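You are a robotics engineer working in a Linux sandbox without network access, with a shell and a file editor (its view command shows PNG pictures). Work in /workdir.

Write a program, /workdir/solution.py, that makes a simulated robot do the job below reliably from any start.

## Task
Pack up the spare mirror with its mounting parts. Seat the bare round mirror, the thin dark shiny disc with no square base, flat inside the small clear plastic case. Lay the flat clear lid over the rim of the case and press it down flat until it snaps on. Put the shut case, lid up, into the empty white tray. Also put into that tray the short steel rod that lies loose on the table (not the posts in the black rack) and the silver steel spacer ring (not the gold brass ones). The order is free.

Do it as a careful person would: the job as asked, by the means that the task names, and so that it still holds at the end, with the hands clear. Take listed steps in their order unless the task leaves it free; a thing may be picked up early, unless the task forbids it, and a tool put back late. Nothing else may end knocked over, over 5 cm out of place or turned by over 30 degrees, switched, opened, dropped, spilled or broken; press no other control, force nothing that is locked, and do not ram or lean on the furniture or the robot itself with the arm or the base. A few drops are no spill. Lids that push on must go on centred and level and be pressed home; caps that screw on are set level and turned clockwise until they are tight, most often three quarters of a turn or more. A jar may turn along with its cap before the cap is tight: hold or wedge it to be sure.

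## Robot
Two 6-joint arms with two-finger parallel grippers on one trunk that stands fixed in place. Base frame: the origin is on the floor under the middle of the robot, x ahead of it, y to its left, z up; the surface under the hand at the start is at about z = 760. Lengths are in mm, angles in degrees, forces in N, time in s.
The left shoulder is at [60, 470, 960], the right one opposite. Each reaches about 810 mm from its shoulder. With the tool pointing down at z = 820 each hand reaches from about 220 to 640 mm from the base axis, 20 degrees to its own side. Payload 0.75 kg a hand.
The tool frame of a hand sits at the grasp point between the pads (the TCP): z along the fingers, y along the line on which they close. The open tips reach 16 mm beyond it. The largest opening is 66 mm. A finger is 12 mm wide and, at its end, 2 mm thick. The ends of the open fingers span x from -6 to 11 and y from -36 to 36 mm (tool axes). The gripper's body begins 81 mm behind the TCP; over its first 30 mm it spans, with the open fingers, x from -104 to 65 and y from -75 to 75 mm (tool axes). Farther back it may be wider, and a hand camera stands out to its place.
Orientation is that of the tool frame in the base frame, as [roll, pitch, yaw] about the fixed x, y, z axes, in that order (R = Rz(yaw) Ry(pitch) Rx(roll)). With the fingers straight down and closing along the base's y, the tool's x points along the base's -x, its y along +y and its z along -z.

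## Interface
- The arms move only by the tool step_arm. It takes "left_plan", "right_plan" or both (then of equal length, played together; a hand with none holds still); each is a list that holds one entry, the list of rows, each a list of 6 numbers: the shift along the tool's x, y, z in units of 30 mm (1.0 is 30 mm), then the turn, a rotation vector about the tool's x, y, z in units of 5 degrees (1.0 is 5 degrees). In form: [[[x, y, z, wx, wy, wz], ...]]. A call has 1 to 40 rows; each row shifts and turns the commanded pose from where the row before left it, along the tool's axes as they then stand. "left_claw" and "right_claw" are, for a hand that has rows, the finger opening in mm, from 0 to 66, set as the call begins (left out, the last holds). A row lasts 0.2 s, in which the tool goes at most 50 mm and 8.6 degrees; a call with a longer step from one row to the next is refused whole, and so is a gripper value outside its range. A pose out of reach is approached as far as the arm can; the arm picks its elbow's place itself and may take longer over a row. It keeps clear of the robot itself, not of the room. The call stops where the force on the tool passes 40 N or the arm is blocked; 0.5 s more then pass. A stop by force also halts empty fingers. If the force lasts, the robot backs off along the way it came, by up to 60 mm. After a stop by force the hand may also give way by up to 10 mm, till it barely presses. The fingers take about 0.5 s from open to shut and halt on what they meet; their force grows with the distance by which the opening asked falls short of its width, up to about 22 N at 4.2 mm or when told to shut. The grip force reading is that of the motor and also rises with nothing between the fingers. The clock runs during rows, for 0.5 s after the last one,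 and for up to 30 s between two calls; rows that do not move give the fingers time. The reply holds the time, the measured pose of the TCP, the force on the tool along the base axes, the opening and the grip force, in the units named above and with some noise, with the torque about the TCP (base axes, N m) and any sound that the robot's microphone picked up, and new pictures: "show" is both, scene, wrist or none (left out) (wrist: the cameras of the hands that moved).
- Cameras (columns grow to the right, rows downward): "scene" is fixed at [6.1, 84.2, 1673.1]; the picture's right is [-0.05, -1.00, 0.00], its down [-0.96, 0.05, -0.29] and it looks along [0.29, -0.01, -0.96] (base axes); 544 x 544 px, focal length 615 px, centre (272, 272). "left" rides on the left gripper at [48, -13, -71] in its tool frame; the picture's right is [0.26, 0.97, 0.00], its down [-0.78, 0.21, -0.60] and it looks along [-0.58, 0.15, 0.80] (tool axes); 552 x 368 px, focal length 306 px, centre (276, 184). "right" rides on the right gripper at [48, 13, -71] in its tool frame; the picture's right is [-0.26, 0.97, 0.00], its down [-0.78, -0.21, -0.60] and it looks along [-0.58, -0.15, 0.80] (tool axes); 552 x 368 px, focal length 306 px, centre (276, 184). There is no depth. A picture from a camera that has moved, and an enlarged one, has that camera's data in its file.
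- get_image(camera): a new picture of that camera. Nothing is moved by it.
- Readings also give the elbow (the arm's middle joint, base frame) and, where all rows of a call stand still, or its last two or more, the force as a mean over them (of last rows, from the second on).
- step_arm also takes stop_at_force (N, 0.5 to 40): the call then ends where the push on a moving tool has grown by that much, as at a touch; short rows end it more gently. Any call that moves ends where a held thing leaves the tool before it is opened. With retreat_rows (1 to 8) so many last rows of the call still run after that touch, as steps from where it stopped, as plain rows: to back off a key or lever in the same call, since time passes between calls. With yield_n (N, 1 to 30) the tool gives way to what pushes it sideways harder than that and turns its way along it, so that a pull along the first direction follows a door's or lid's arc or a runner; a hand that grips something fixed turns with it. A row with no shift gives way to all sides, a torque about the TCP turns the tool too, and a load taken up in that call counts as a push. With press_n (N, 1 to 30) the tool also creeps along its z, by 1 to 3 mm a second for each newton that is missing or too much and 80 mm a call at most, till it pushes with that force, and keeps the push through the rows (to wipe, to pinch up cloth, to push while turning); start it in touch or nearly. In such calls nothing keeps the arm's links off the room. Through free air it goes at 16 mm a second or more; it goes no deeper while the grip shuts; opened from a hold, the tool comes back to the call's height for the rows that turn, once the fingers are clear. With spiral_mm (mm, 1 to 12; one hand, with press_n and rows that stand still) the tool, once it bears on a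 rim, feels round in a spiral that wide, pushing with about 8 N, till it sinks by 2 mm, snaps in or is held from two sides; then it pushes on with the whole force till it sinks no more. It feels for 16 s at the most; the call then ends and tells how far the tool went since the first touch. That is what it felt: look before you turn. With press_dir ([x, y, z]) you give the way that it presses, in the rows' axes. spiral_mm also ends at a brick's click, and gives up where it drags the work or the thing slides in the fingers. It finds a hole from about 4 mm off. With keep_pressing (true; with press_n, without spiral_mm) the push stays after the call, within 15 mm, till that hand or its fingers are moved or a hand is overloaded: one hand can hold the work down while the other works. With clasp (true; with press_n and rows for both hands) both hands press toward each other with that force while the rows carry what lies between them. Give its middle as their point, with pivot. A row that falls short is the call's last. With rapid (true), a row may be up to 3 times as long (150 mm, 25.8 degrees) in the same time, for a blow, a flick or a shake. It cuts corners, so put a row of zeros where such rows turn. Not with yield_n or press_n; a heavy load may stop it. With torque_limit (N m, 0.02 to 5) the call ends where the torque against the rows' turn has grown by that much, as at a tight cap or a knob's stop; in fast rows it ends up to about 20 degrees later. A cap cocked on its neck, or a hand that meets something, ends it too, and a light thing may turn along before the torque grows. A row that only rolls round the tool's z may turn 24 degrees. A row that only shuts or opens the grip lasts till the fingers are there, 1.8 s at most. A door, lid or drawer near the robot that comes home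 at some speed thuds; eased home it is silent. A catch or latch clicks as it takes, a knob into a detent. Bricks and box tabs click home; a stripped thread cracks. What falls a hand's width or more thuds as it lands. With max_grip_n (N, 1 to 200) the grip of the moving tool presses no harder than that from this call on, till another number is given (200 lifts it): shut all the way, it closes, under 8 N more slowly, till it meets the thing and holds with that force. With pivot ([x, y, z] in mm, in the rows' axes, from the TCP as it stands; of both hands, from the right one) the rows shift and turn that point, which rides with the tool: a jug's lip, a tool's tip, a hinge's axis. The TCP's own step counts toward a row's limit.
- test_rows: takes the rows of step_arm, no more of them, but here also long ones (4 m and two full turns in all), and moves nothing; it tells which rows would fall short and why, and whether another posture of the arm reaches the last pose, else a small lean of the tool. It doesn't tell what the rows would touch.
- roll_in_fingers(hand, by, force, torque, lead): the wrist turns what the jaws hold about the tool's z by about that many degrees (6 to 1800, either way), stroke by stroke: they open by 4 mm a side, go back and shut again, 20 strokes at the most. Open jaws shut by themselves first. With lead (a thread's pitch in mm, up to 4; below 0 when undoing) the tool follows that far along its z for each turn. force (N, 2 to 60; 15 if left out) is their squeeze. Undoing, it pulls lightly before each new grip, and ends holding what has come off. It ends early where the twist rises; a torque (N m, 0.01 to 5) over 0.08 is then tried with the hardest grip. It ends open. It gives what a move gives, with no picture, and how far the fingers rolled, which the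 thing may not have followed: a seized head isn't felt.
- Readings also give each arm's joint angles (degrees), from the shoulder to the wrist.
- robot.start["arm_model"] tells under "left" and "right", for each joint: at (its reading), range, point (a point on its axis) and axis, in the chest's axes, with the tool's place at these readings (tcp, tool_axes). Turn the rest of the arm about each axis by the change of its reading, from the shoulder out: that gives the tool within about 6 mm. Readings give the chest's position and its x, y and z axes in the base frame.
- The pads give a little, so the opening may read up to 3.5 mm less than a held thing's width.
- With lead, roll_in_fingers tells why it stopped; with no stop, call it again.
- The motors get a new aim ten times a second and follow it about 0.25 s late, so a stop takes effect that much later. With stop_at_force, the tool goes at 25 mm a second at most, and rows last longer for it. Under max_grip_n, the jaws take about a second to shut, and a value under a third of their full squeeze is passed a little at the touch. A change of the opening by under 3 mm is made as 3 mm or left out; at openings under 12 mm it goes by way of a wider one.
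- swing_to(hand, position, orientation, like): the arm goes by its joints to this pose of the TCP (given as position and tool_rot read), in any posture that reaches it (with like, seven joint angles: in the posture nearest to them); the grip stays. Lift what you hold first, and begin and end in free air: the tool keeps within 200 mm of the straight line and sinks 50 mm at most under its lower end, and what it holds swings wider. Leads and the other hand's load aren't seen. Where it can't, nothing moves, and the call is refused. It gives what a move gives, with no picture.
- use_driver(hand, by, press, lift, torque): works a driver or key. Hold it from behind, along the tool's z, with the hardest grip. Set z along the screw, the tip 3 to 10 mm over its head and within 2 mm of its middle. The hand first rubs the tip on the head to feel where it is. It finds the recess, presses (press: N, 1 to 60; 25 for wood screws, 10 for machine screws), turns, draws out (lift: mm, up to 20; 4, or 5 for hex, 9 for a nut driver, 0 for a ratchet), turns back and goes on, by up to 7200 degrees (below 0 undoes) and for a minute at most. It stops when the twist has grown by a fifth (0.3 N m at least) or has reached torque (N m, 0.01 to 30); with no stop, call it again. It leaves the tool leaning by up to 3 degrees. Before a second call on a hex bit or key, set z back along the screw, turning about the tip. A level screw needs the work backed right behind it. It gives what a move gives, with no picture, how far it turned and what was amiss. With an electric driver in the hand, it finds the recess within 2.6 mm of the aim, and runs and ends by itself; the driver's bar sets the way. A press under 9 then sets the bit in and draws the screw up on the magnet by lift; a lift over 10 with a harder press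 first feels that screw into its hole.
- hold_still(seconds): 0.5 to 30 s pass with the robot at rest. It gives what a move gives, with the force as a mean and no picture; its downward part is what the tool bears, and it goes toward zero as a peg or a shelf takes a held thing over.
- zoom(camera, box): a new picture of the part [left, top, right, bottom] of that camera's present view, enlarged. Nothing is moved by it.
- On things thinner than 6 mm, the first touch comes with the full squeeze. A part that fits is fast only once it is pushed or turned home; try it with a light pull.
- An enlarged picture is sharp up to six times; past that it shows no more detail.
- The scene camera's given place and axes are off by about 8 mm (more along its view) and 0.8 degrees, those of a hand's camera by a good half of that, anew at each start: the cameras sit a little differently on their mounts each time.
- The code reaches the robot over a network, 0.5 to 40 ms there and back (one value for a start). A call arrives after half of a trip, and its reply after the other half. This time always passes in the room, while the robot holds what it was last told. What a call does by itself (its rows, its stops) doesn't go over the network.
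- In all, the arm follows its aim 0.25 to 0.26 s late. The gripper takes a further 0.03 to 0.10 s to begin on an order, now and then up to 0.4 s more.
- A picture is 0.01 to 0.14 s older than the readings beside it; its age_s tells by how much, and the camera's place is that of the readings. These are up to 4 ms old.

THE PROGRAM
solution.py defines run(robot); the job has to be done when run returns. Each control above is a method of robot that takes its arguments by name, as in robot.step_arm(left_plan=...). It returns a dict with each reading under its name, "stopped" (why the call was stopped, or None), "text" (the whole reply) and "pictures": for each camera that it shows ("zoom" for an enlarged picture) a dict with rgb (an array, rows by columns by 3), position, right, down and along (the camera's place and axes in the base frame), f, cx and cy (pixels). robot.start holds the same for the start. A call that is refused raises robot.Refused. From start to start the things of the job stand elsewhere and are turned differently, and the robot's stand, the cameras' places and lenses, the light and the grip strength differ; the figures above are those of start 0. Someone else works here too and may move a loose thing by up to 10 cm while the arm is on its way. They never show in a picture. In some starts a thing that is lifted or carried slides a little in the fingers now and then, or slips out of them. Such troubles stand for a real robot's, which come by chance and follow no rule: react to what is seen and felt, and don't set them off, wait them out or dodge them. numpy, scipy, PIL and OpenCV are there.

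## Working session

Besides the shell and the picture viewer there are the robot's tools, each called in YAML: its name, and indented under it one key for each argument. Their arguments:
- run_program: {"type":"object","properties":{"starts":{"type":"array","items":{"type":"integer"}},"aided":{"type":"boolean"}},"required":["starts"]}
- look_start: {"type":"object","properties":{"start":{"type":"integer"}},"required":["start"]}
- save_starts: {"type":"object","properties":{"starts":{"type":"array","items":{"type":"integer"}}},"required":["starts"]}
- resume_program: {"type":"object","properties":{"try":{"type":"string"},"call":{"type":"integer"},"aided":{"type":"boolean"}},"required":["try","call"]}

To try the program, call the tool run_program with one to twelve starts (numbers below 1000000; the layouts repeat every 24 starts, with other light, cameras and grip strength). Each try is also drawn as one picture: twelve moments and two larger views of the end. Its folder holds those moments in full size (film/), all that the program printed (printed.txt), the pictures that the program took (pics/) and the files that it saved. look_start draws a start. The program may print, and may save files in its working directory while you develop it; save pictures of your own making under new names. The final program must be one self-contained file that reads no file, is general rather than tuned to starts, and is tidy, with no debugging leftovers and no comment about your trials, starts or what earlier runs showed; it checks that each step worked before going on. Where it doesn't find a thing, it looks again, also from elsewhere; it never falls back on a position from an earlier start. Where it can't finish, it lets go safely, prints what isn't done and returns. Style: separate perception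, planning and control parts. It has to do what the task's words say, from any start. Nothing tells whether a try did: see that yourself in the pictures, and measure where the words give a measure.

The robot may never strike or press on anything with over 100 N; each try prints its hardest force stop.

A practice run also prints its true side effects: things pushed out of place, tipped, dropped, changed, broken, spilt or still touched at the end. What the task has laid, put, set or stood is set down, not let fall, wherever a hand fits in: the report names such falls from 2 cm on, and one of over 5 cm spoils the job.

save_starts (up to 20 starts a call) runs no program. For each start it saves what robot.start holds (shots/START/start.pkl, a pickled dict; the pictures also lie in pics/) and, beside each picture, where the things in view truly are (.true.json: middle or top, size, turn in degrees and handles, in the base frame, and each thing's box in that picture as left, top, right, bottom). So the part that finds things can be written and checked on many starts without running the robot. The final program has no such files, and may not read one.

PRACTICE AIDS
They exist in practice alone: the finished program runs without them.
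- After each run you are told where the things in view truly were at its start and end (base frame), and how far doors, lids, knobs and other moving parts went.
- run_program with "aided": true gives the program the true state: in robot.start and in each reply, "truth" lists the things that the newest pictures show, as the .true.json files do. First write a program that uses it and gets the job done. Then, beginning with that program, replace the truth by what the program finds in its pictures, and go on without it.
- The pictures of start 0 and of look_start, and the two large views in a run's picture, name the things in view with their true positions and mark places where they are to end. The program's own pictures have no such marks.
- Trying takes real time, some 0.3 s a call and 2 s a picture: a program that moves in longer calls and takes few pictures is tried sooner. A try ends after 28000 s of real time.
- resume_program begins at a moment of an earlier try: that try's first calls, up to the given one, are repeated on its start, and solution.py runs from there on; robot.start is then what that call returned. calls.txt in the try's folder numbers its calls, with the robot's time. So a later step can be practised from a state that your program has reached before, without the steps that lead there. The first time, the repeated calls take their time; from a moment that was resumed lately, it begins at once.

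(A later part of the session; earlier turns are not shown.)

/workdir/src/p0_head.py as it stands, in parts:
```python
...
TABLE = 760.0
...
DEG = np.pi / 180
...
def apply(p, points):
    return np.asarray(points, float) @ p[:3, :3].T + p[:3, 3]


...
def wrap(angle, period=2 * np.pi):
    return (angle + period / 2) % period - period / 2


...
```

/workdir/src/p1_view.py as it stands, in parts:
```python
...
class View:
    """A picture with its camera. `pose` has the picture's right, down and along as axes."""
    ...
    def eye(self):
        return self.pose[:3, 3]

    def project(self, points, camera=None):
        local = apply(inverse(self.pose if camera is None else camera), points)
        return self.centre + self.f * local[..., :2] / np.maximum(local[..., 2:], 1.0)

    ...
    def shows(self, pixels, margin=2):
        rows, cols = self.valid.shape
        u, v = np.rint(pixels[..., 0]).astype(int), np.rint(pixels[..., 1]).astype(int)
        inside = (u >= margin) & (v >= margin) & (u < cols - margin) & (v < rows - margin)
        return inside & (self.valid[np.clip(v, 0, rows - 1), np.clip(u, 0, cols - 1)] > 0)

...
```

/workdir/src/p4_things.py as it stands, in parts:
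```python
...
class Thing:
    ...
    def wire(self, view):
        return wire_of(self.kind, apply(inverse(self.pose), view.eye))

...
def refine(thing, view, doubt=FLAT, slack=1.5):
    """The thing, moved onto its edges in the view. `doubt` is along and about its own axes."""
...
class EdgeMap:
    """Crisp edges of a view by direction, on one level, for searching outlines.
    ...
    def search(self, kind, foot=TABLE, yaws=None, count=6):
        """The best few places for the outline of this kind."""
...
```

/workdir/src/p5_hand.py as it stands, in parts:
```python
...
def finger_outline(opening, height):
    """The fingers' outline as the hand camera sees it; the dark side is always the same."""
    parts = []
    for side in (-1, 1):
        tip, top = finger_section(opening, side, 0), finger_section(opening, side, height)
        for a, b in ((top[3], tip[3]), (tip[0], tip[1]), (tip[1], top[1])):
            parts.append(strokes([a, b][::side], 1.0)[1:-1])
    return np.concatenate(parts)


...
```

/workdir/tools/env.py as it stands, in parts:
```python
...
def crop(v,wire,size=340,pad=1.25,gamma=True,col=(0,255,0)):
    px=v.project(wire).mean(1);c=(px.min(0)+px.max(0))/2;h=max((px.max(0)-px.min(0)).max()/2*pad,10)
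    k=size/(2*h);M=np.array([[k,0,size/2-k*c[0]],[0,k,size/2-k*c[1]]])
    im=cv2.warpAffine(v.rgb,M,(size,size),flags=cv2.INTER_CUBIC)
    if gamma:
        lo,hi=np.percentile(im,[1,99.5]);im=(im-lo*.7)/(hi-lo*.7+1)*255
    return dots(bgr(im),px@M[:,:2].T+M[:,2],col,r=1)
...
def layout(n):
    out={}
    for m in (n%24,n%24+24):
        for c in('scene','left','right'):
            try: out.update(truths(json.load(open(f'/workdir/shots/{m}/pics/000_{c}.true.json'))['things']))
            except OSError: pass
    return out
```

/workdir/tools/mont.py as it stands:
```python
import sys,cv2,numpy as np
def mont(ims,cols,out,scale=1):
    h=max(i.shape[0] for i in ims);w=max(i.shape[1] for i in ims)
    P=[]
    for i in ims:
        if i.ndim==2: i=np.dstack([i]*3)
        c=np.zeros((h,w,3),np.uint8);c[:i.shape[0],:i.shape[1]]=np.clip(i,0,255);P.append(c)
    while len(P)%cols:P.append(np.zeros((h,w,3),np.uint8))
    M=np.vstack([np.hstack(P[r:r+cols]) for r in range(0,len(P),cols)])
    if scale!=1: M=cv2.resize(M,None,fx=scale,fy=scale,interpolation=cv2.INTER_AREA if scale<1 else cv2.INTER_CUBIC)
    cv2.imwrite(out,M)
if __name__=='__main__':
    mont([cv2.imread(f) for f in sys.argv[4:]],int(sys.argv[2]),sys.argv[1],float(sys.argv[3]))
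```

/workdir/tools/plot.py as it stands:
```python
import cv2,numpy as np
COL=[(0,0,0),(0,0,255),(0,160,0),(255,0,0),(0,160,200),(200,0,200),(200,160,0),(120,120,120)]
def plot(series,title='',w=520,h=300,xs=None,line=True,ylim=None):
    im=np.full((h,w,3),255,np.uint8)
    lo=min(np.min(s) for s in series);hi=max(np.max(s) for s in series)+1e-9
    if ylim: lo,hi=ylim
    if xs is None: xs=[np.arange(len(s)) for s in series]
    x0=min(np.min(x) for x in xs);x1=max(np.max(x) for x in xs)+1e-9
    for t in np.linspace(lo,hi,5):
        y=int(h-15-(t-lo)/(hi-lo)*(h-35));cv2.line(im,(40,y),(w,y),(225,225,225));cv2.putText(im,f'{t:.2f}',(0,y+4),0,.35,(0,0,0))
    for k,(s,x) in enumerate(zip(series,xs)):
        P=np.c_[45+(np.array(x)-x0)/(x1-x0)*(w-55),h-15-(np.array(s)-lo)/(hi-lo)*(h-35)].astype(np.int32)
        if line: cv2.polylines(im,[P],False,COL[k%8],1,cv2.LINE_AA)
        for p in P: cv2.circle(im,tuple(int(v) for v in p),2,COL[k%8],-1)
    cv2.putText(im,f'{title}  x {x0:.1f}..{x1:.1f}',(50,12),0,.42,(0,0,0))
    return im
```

```bash
cd /workdir; sed -i 's/parts.append(strokes(\[a, b\]\[::side\], 1.0)\[1:-1\])/parts.append(strokes([a, b][::-side], 1.0)[1:-1])/' src/p5_hand.py; python3 /tmp/b1.py
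```

```text
3 left mount [  5.87   3.2  -12.71  -0.    -0.37   0.09] 0.17
   first          z923 ok1 doubt 17.7 [-4.03 -1.61  0.86  0.56 -0.49 -1.66] share 0.93 [0. 0. 0.] (149, 92)
   steel post     z858 ok1 doubt 2.9 [ 1.39 -1.3   0.32 -0.08 -0.38  0.02] share 0.94 [ 0.01 -0.08 -0.01] (111, 97)
   steel post     z817 ok1 doubt 0.7 [ 0.02  0.49 -0.26  0.06  0.01 -0.06] share 0.91 [ 0.05 -0.03  0.06] (63, 58)
   steel spacer   z854 ok1 doubt 1.5 [ 0.07 -0.02 -0.38 -0.04  0.02  0.06] share 0.93 [ 0.02  0.02 -0.03] (105, 69)
   steel spacer   z817 ok1 doubt 0.5 [-0.11  0.26  0.24  0.01 -0.01 -0.04] share 0.95 [ 0.02 -0.03 -0.03] (81, 54)
   drying tray    z850 ok1 doubt 2.4 [ 0.31  0.27 -0.48  0.    0.01  0.05] share 0.99 [ 0.05 -0.04 -0.01] (95, 95)
   drying tray    z818 ok1 doubt 0.6 [-0.04 -0.07  0.33 -0.03  0.07 -0.03] share 0.96 [0.05 0.06 0.15] (71, 68)
3 right mount [-6.93  5.52  4.09 -0.04  0.19 -0.27] 0.12
   first          z928 ok1 doubt 17.7 [-11.99   2.76   4.51   2.24   0.78  -0.47] share 0.93 [0. 0. 0.] (207, 170)
   round mirror   z858 ok1 doubt 1.7 [ 0.77  2.51 -0.2   0.    0.15  0.08] share 1.00 [ 0.05 -0.01  0.05] (122, 104)
   round mirror   z822 ok1 doubt 0.6 [-0.5  -0.5  -0.3  -0.07 -0.01 -0.02] share 1.00 [-0.01 -0.   -0.02] (89, 74)
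   clear optics c z859 ok1 doubt 3.0 [ 0.52 -3.56 -1.78  0.31 -0.3  -0.01] share 0.97 [0.05 0.1  0.01] (123, 93)
   clear optics c z823 ok1 doubt 0.5 [-0.09 -0.42  0.05  0.    0.06 -0.04] share 0.85 [ 0.   -0.13  0.2 ] (89, 71)
   optics case li z846 ok1 doubt 2.4 [-2.78 -1.41 -0.1   0.06  0.14  0.16] share 0.91 [-0.02 -0.23  0.33] (123, 123)
   optics case li z821 ok1 doubt 0.5 [-0.23 -0.15 -0.16  0.02 -0.02 -0.13] share 0.99 [-0.1  -0.21  0.3 ] (93, 93)
5 left mount [-2.6  -5.25  2.54  0.1   0.21  0.07] 0.17
   first          z927 ok1 doubt 17.7 [ 0.99 -2.99  3.15 -1.94  2.07  1.52] share 1.00 [0. 0. 0.] (201, 123)
   steel post     z854 ok1 doubt 1.4 [-0.14  0.02 -0.09 -0.03 -0.03  0.03] share 0.99 [0.01 0.03 0.  ] (111, 80)
   steel post     z817 ok1 doubt 0.6 [-0.11  0.04  0.06  0.06 -0.02  0.01] share 0.99 [ 0.04 -0.    0.01] (83, 53)
   steel spacer   z839 ok1 doubt 1.2 [-0.12  0.01  0.22 -0.04  0.13 -0.07] share 0.98 [0.04 0.03 0.02] (113, 81)
   steel spacer   z817 ok1 doubt 0.5 [ 0.03 -0.2  -0.28  0.05  0.02  0.05] share 0.97 [0.03 0.02 0.04] (95, 73)
   drying tray    z844 ok1 doubt 2.7 [ 0.04  0.48  0.07 -0.14 -0.05 -0.05] share 1.00 [-0.02  0.17  0.19] (81, 52)
   drying tray    z818 ok1 doubt 0.5 [ 0.03  0.   -0.4  -0.03 -0.08  0.07] share 0.99 [-0.03 -0.03  0.13] (64, 38)
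5 right mount [ 2.3   2.12 -2.01 -0.02 -0.1   0.02] 0.11
   first          z925 ok1 doubt 17.7 [ 2.41 -4.9   1.42  0.14  2.27  1.83] share 0.96 [0. 0. 0.] (238, 197)
   round mirror   z856 ok1 doubt 1.2 [ 0.9  -0.29 -0.2  -0.07  0.02 -0.1 ] share 0.99 [ 0.05 -0.01  0.01] (128, 102)
   round mirror   z819 ok1 doubt 0.5 [ 0.12 -0.02 -0.06 -0.03 -0.08 -0.  ] share 1.00 [-0.05  0.01 -0.01] (83, 60)
   clear optics c z857 ok1 doubt 2.8 [ 0.19 -0.46  0.37  0.23  0.15  0.15] share 0.67 [-0.09 -0.09  0.27] (106, 75)
   clear optics c z820 ok1 doubt 0.5 [ 0.29 -0.09 -0.1   0.06  0.04 -0.05] share 0.79 [-0.02  0.02 -0.02] (71, 57)
   optics case li z843 ok1 doubt 2.4 [ 1.08  0.74  0.02  0.16  0.1  -0.01] share 0.91 [-0.01 -0.05  0.12] (125, 125)
   optics case li z819 ok1 doubt 0.4 [-0.05 -0.44  0.11 -0.03 -0.04 -0.05] share 0.98 [-0.04 -0.13  0.16] (99, 99)
7 left mount [-4.13 -1.69 -0.08  0.19  0.02 -0.18] 0.17
   first          z926 ok1 doubt 17.7 [ 3.8   5.03  2.88  0.21  1.55 -3.58] share 0.91 [0. 0. 0.] (151, 104)
   drying tray    z858 ok1 doubt 2.9 [ 0.37  0.64  0.03 -0.34  0.14  0.02] share 0.93 [0.06 0.08 0.18] (87, 76)
   drying tray    z819 ok1 doubt 0.6 [ 0.35  0.16  0.24  0.    0.02 -0.01] share 0.98 [ 0.16 -0.11  0.17] (54, 49)
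7 right mount [ 6.02 -4.26 -0.82 -0.44 -0.62 -0.16] 0.11
   first          z926 ok1 doubt 17.7 [ 0.75 -0.9   3.71  1.38  2.81 -4.05] share 0.97 [0. 0. 0.] (242, 192)
   round mirror   z857 ok1 doubt 1.4 [ 0.4   0.18  0.01  0.07 -0.05  0.05] share 1.00 [-0.01 -0.06  0.01] (140, 114)
   round mirror   z817 ok1 doubt 0.6 [-0.37  0.01 -0.41  0.02  0.06 -0.02] share 1.00 [ 0.01 -0.02  0.02] (90, 71)
   clear optics c z857 ok1 doubt 2.6 [-0.11  1.54  0.36 -0.03  0.14 -0.05] share 0.93 [-0.05 -0.12  0.04] (156, 150)
   clear optics c z819 ok1 doubt 0.5 [-0.31  0.02 -0.02  0.05 -0.01 -0.04] share 0.91 [ 0.05 -0.13  0.15] (96, 93)
   optics case li z849 ok1 doubt 2.4 [ 1.08  0.08 -0.17 -0.05 -0.03 -0.03] share 0.92 [-0.12 -0.16  0.1 ] (136, 136)
   optics case li z819 ok1 doubt 0.5 [-0.04 -0.14 -0.21  0.09  0.05  0.07] share 0.98 [-0.05 -0.18  0.16] (106, 106)
   steel post     z856 ok1 doubt 1.4 [ 0.18  0.86 -0.25  0.04  0.    0.  ] share 0.89 [ 0.02 -0.09  0.03] (138, 118)
   steel post     z818 ok1 doubt 0.4 [-0.04  0.05  0.08 -0.05  0.02 -0.01] share 0.92 [-0.01 -0.09  0.01] (89, 75)
   steel spacer   z850 ok1 doubt 1.1 [-0.27 -0.12  0.19 -0.06 -0.   -0.08] share 0.91 [ 0.03  0.07 -0.01] (123, 88)
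   steel spacer   z815 ok1 doubt 0.4 [ 0.08 -0.19  0.12  0.08  0.07  0.02] share 0.92 [0.03 0.   0.01] (79, 64)
15 left mount [ 4.05 -3.21  0.67 -0.13 -0.21  0.14] 0.17
   first          z925 ok1 doubt 17.7 [ 4.15 -1.91  0.29 -0.16  0.64  2.96] share 0.95 [0. 0. 0.] (207, 133)
   steel post     z855 ok1 doubt 2.9 [ 0.75 -0.14  0.81  0.06  0.14  0.11] share 0.93 [ 0.04 -0.03  0.02] (140, 106)
   steel post     z819 ok1 doubt 0.6 [ 0.02  0.02  0.13  0.02 -0.03  0.01] share 0.88 [ 0.01 -0.01  0.04] (81, 58)
   steel spacer   z838 ok1 doubt 1.4 [-0.17  0.29 -0.25 -0.02 -0.03 -0.03] share 0.99 [ 0.05 -0.01 -0.01] (113, 70)
   steel spacer   z819 ok1 doubt 0.5 [ 0.03  0.15 -0.02  0.08 -0.05  0.01] share 0.99 [ 0.01  0.03 -0.02] (95, 63)
   drying tray    z851 ok1 doubt 3.0 [ 0.56 -0.36 -0.28 -0.2  -0.1   0.03] share 1.00 [0.04 0.06 0.07] (131, 131)
   drying tray    z819 ok1 doubt 0.6 [-0.01  0.27  0.02  0.03 -0.    0.04] share 0.99 [ 0.04 -0.04  0.07] (83, 83)
15 right mount [ 0.88  0.68  1.75 -0.04  0.34 -0.11] 0.11
   first          z926 ok1 doubt 17.7 [ 7.07 -3.58  0.51 -0.55  0.34  1.35] share 0.99 [0. 0. 0.] (232, 192)
   round mirror   z856 ok1 doubt 1.2 [-0.08  0.09  0.06  0.   -0.01  0.02] share 0.98 [ 0.01 -0.03 -0.01] (124, 98)
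   round mirror   z818 ok1 doubt 0.5 [ 0.14 -0.2  -0.23 -0.07 -0.   -0.1 ] share 0.99 [ 0.04 -0.03  0.01] (91, 63)
   clear optics c z846 ok1 doubt 2.3 [ 1.74 -0.45 -0.16  0.05 -0.11  0.03] share 0.96 [-0.02 -0.12  0.06] (117, 116)
   clear optics c z820 ok1 doubt 0.5 [ 0.06 -0.05  0.07  0.01 -0.05 -0.05] share 0.99 [-0.04 -0.22  0.12] (96, 96)
   optics case li z858 ok1 doubt 1.7 [ 0.45  1.59  0.47  0.06 -0.03  0.03] share 0.93 [-0.12 -0.28  0.17] (148, 145)
   optics case li z820 ok1 doubt 0.5 [ 0.25  0.15 -0.09  0.02  0.02 -0.08] share 0.98 [-0.1  -0.32  0.23] (100, 98)
21 left mount [ 5.42  0.86 -2.58  0.37  0.02 -0.1 ] 0.17
   first          z927 ok1 doubt 17.7 [-11.33   3.99   2.24  -1.     2.78   1.16] share 0.99 [0. 0. 0.] (188, 109)
   round mirror   z859 ok1 doubt 1.7 [-0.15 -0.96 -1.05 -0.09  0.06  0.01] share 0.99 [ 0.04 -0.08 -0.02] (118, 86)
   round mirror   z819 ok1 doubt 0.7 [0.11 0.26 0.17 0.09 0.01 0.03] share 0.96 [ 0.05 -0.15 -0.02] (62, 53)
   drying tray    z844 ok1 doubt 1.3 [-0.16  0.87  0.21 -0.22  0.12 -0.  ] share 0.99 [-0.    0.16  0.13] (80, 54)
   drying tray    z820 ok1 doubt 0.4 [ 0.14  0.29  0.16 -0.04 -0.03 -0.02] share 1.00 [-0.02 -0.04  0.11] (70, 42)
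21 right mount [  3.93  -5.06 -10.72   0.11  -0.22  -0.5 ] 0.12
   first          z926 ok1 doubt 17.7 [-8.52  7.6   1.39  0.21 -2.2   0.6 ] share 0.91 [0. 0. 0.] (257, 204)
   clear optics c z857 ok1 doubt 2.6 [ 0.46 -0.6  -1.12 -0.36  0.02  0.04] share 0.87 [ 0.03 -0.21  0.08] (117, 95)
   clear optics c z818 ok1 doubt 0.6 [-0.44 -0.01 -0.08  0.02 -0.05  0.03] share 0.91 [-0.05 -0.15  0.02] (61, 48)
   optics case li z846 ok1 doubt 2.9 [-1.9  -0.22 -0.28 -0.05 -0.34  0.07] share 0.93 [-0.08 -0.24  0.09] (139, 137)
   optics case li z818 ok1 doubt 0.5 [-0.33  0.06  0.03 -0.03 -0.03  0.07] share 0.98 [-0.1  -0.21  0.06] (92, 92)
   steel post     z856 ok1 doubt 1.7 [-0.08 -0.96 -0.23 -0.03 -0.02 -0.1 ] share 0.59 [-0.27 -0.36  1.47] (110, 79)
   steel post     z818 ok1 doubt 0.5 [ 0.06  0.18  0.06 -0.02 -0.06  0.08] share 0.86 [-0.02 -0.09 -0.03] (72, 45)
   steel spacer   z847 ok1 doubt 2.0 [-0.49  1.77  0.37  0.07  0.12  0.05] share 0.99 [-0.05 -0.13 -0.03] (122, 109)
   steel spacer   z817 ok1 doubt 0.5 [-0.32  0.02  0.04 -0.02  0.04  0.03] share 0.99 [-0.04 -0.09 -0.03] (86, 84)
```

View /workdir/v/a.png

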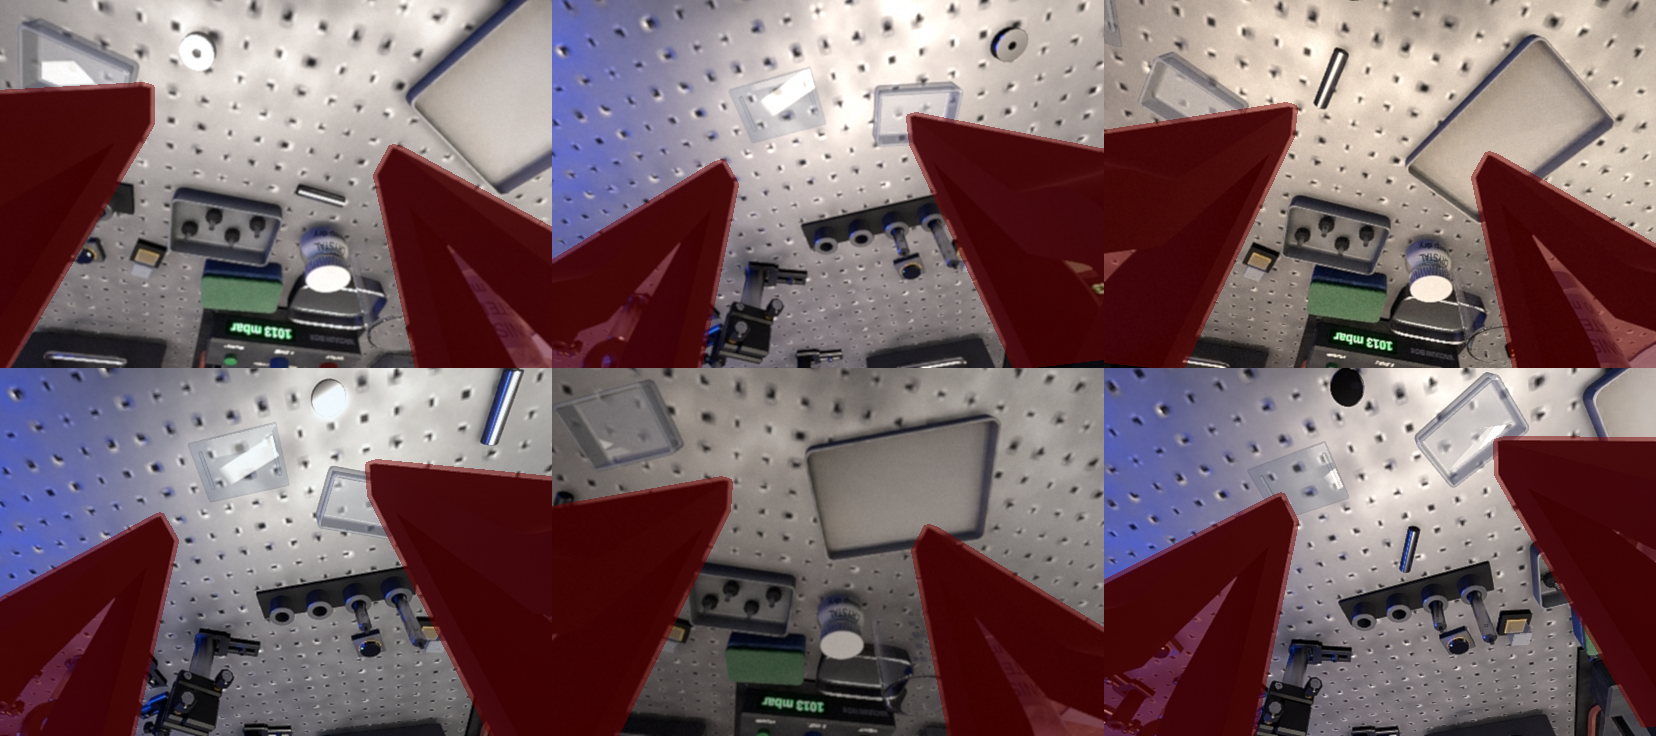

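```bash
cd /workdir; cat > /tmp/b2.py <<'E'
exec(open('/tmp/b1.py').read().replace('print(','(lambda *a:0)('))
pickle.dump({n:(sv.__dict__,[(h,t,v.__dict__,{k.name:x.pose for k,x in T.items()}) for h,t,v,T in V]) for n,(sv,V) in allv.items()},open('/tmp/views.pkl','wb'))
E
python3 /tmp/b2.py; cat > /tmp/b3.py <<'E'
exec(open('tools/env.py').read())
def mk(d):
    v=View.__new__(View);v.__dict__.update(d);return v
D=pickle.load(open('/tmp/views.pkl','rb'));ims=[]
for k in [globals()[a] for a in sys.argv[1:]]:
  for n,(sv,V) in D.items():
    sv=mk(sv);t=layout(n)[k];base=None;row=[]
    for h,tag,v in [('s','scene',sv)]+[(h,tag,mk(v)) for h,tag,v,T in V]:
        if v.shows(v.project(apply(t.pose,t.wire(v)).mean(1))).mean()<0.6 or (h!='s' and np.linalg.norm(v.eye[:2]-t.xy)>130): continue
        r=k.length/2+30;E=EdgeMap(v,t.xy-r,t.xy+r,TABLE+k.height)
        C=E.search(k,yaws=t.yaw+np.arange(-6,7,2)*DEG,count=3);R=[refine(refine(c,v,slack=2),v,slack=1) for c in C]
        i=np.argmax([a.support+b.support for a,b in zip(C,R)]);b=R[i]
        if base is None: base=b
        print(n,k.name,h[0],f'{tag[:12]:12s} z{v.eye[2]:.0f} {C[i].support:.2f} {b.support:.2f}',b.xy-base.xy,'%.2f'%(wrap(b.yaw-base.yaw,np.pi)/DEG))
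        row.append(crop(v,apply(b.pose,b.wire(v)),size=330))
    ims+=(row+[np.zeros((330,330,3))]*5)[:1]+(row[1:][-4:]+[np.zeros((330,330,3))]*5)[:4]
mont(ims,5,'v/a.png')
E
python3 /tmp/b3.py CASE
```

```text
3 case s scene        z1676 0.97 1.00 [0. 0.] 0.00
3 case l steel spacer z928 0.69 0.85 [ 0.14 -0.41] 0.28
3 case r clear optics z952 0.84 0.98 [0.01 0.21] -0.09
3 case r clear optics z916 0.93 1.00 [ 0.03 -0.01] -0.02
5 case s scene        z1649 0.97 1.00 [0. 0.] 0.00
5 case r round mirror z944 0.89 0.95 [0.38 0.66] -0.04
5 case r round mirror z907 0.90 0.96 [0.36 0.42] 0.15
5 case r clear optics z944 0.92 1.00 [-0.15  0.7 ] -0.03
5 case r clear optics z907 0.94 0.97 [0.01 0.53] -0.07
7 case s scene        z1667 0.94 0.99 [0. 0.] 0.00
7 case r first        z1018 0.85 1.00 [0.55 0.96] -0.01
7 case r clear optics z949 0.82 1.00 [0.53 0.02] -0.28
7 case r clear optics z911 0.92 0.99 [0.28 0.12] -0.40
7 case r steel spacer z943 0.89 0.94 [1.1  0.53] 0.23
7 case r steel spacer z908 0.91 0.94 [0.98 0.52] -0.19
15 case s scene        z1667 0.95 0.99 [0. 0.] 0.00
15 case r clear optics z935 0.83 0.99 [-0.05 -0.2 ] -0.18
15 case r clear optics z910 0.89 1.00 [-0.46 -0.1 ] 0.03
21 case s scene        z1630 0.96 1.00 [0. 0.] 0.00
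21 case r first        z1002 0.73 1.00 [0.15 0.1 ] 0.17
21 case r clear optics z934 0.78 0.98 [-0.    0.48] 0.05
21 case r clear optics z894 0.79 0.94 [0.25 0.51] -0.35
```

View /workdir/v/a.png

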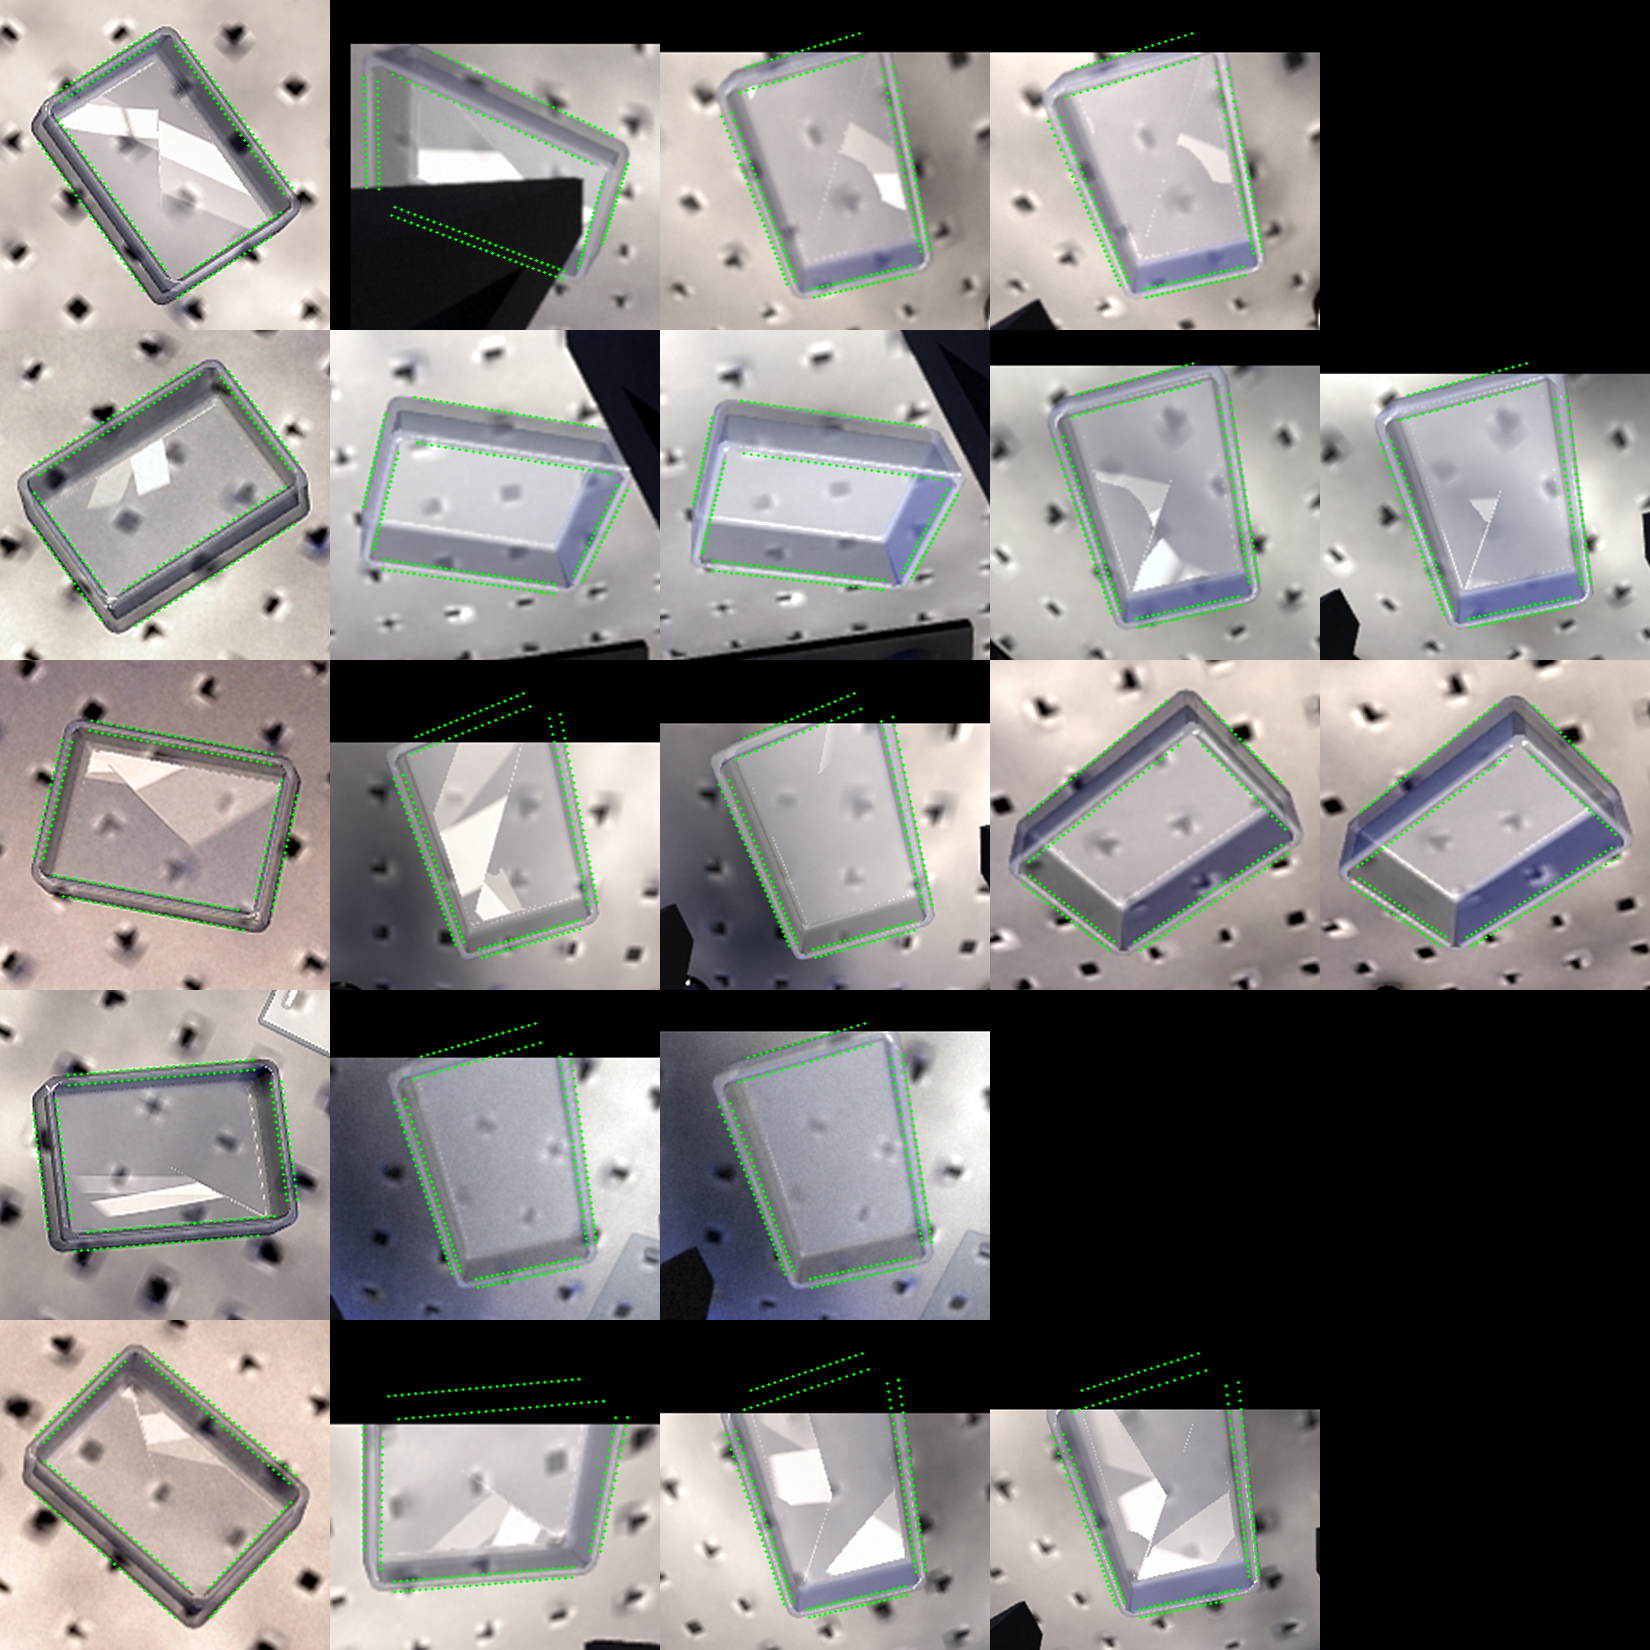

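```bash
cd /workdir; python3 /tmp/b3.py LID; cp v/a.png v/b.png; python3 /tmp/b3.py TRAY
```

```text
3 lid s scene        z1676 0.96 1.00 [0. 0.] 0.00
3 lid r first        z1025 0.62 1.00 [-0.01 -0.21] 0.11
3 lid r optics case  z942 0.71 1.00 [ 0.1  -0.02] 0.04
3 lid r optics case  z919 0.69 0.99 [0.14 0.  ] 0.07
5 lid s scene        z1649 0.91 1.00 [0. 0.] 0.00
5 lid r first        z1013 0.87 1.00 [ 0.1  -0.07] -0.04
5 lid r round mirror z944 0.77 1.00 [-0.04  0.08] 0.03
5 lid r round mirror z907 0.75 1.00 [-0.04  0.13] -0.02
5 lid r optics case  z928 0.73 1.00 [0.18 0.03] -0.02
5 lid r optics case  z906 0.81 1.00 [0.22 0.01] 0.04
7 lid s scene        z1667 0.94 1.00 [0. 0.] 0.00
7 lid r first        z1018 0.78 1.00 [-0.16 -0.16] -0.12
7 lid r round mirror z949 0.71 1.00 [-0.27  0.11] -0.01
7 lid r optics case  z938 0.76 1.00 [-0.08  0.05] -0.04
7 lid r optics case  z910 0.82 1.00 [-0.05  0.09] 0.02
7 lid r steel post   z948 0.83 1.00 [0.01 0.21] -0.06
7 lid r steel post   z910 0.78 0.99 [ 0.1  -0.02] -0.05
15 lid s scene        z1667 0.95 1.00 [0. 0.] 0.00
15 lid r first        z1016 0.66 1.00 [ 0.03 -0.13] 0.17
15 lid r clear optics z935 0.57 1.00 [-0.15  0.17] 0.03
15 lid r clear optics z910 0.63 1.00 [-0.2   0.09] -0.01
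15 lid r optics case  z948 0.71 1.00 [ 0.12 -0.2 ] 0.10
15 lid r optics case  z910 0.75 0.99 [ 0.14 -0.14] 0.12
21 lid s scene        z1630 0.92 1.00 [0. 0.] 0.00
21 lid r optics case  z923 0.81 1.00 [0.12 0.09] -0.01
21 lid r optics case  z896 0.86 1.00 [0.14 0.14] 0.03
3 tray s scene        z1676 0.97 0.97 [0. 0.] 0.00
3 tray l drying tray  z925 0.59 0.88 [-4.6  -8.66] -0.20
5 tray s scene        z1649 0.97 1.00 [0. 0.] 0.00
7 tray s scene        z1667 0.84 1.00 [0. 0.] 0.00
7 tray l first        z1017 0.52 0.86 [-2.36  0.59] 0.04
15 tray s scene        z1667 0.96 0.97 [0. 0.] 0.00
21 tray s scene        z1630 0.95 0.84 [0. 0.] 0.00
21 tray l first        z1016 0.57 0.98 [-0.45 -0.86] -0.07
21 tray l drying tray  z934 0.66 0.86 [ 0.63 -0.56] -0.32
```

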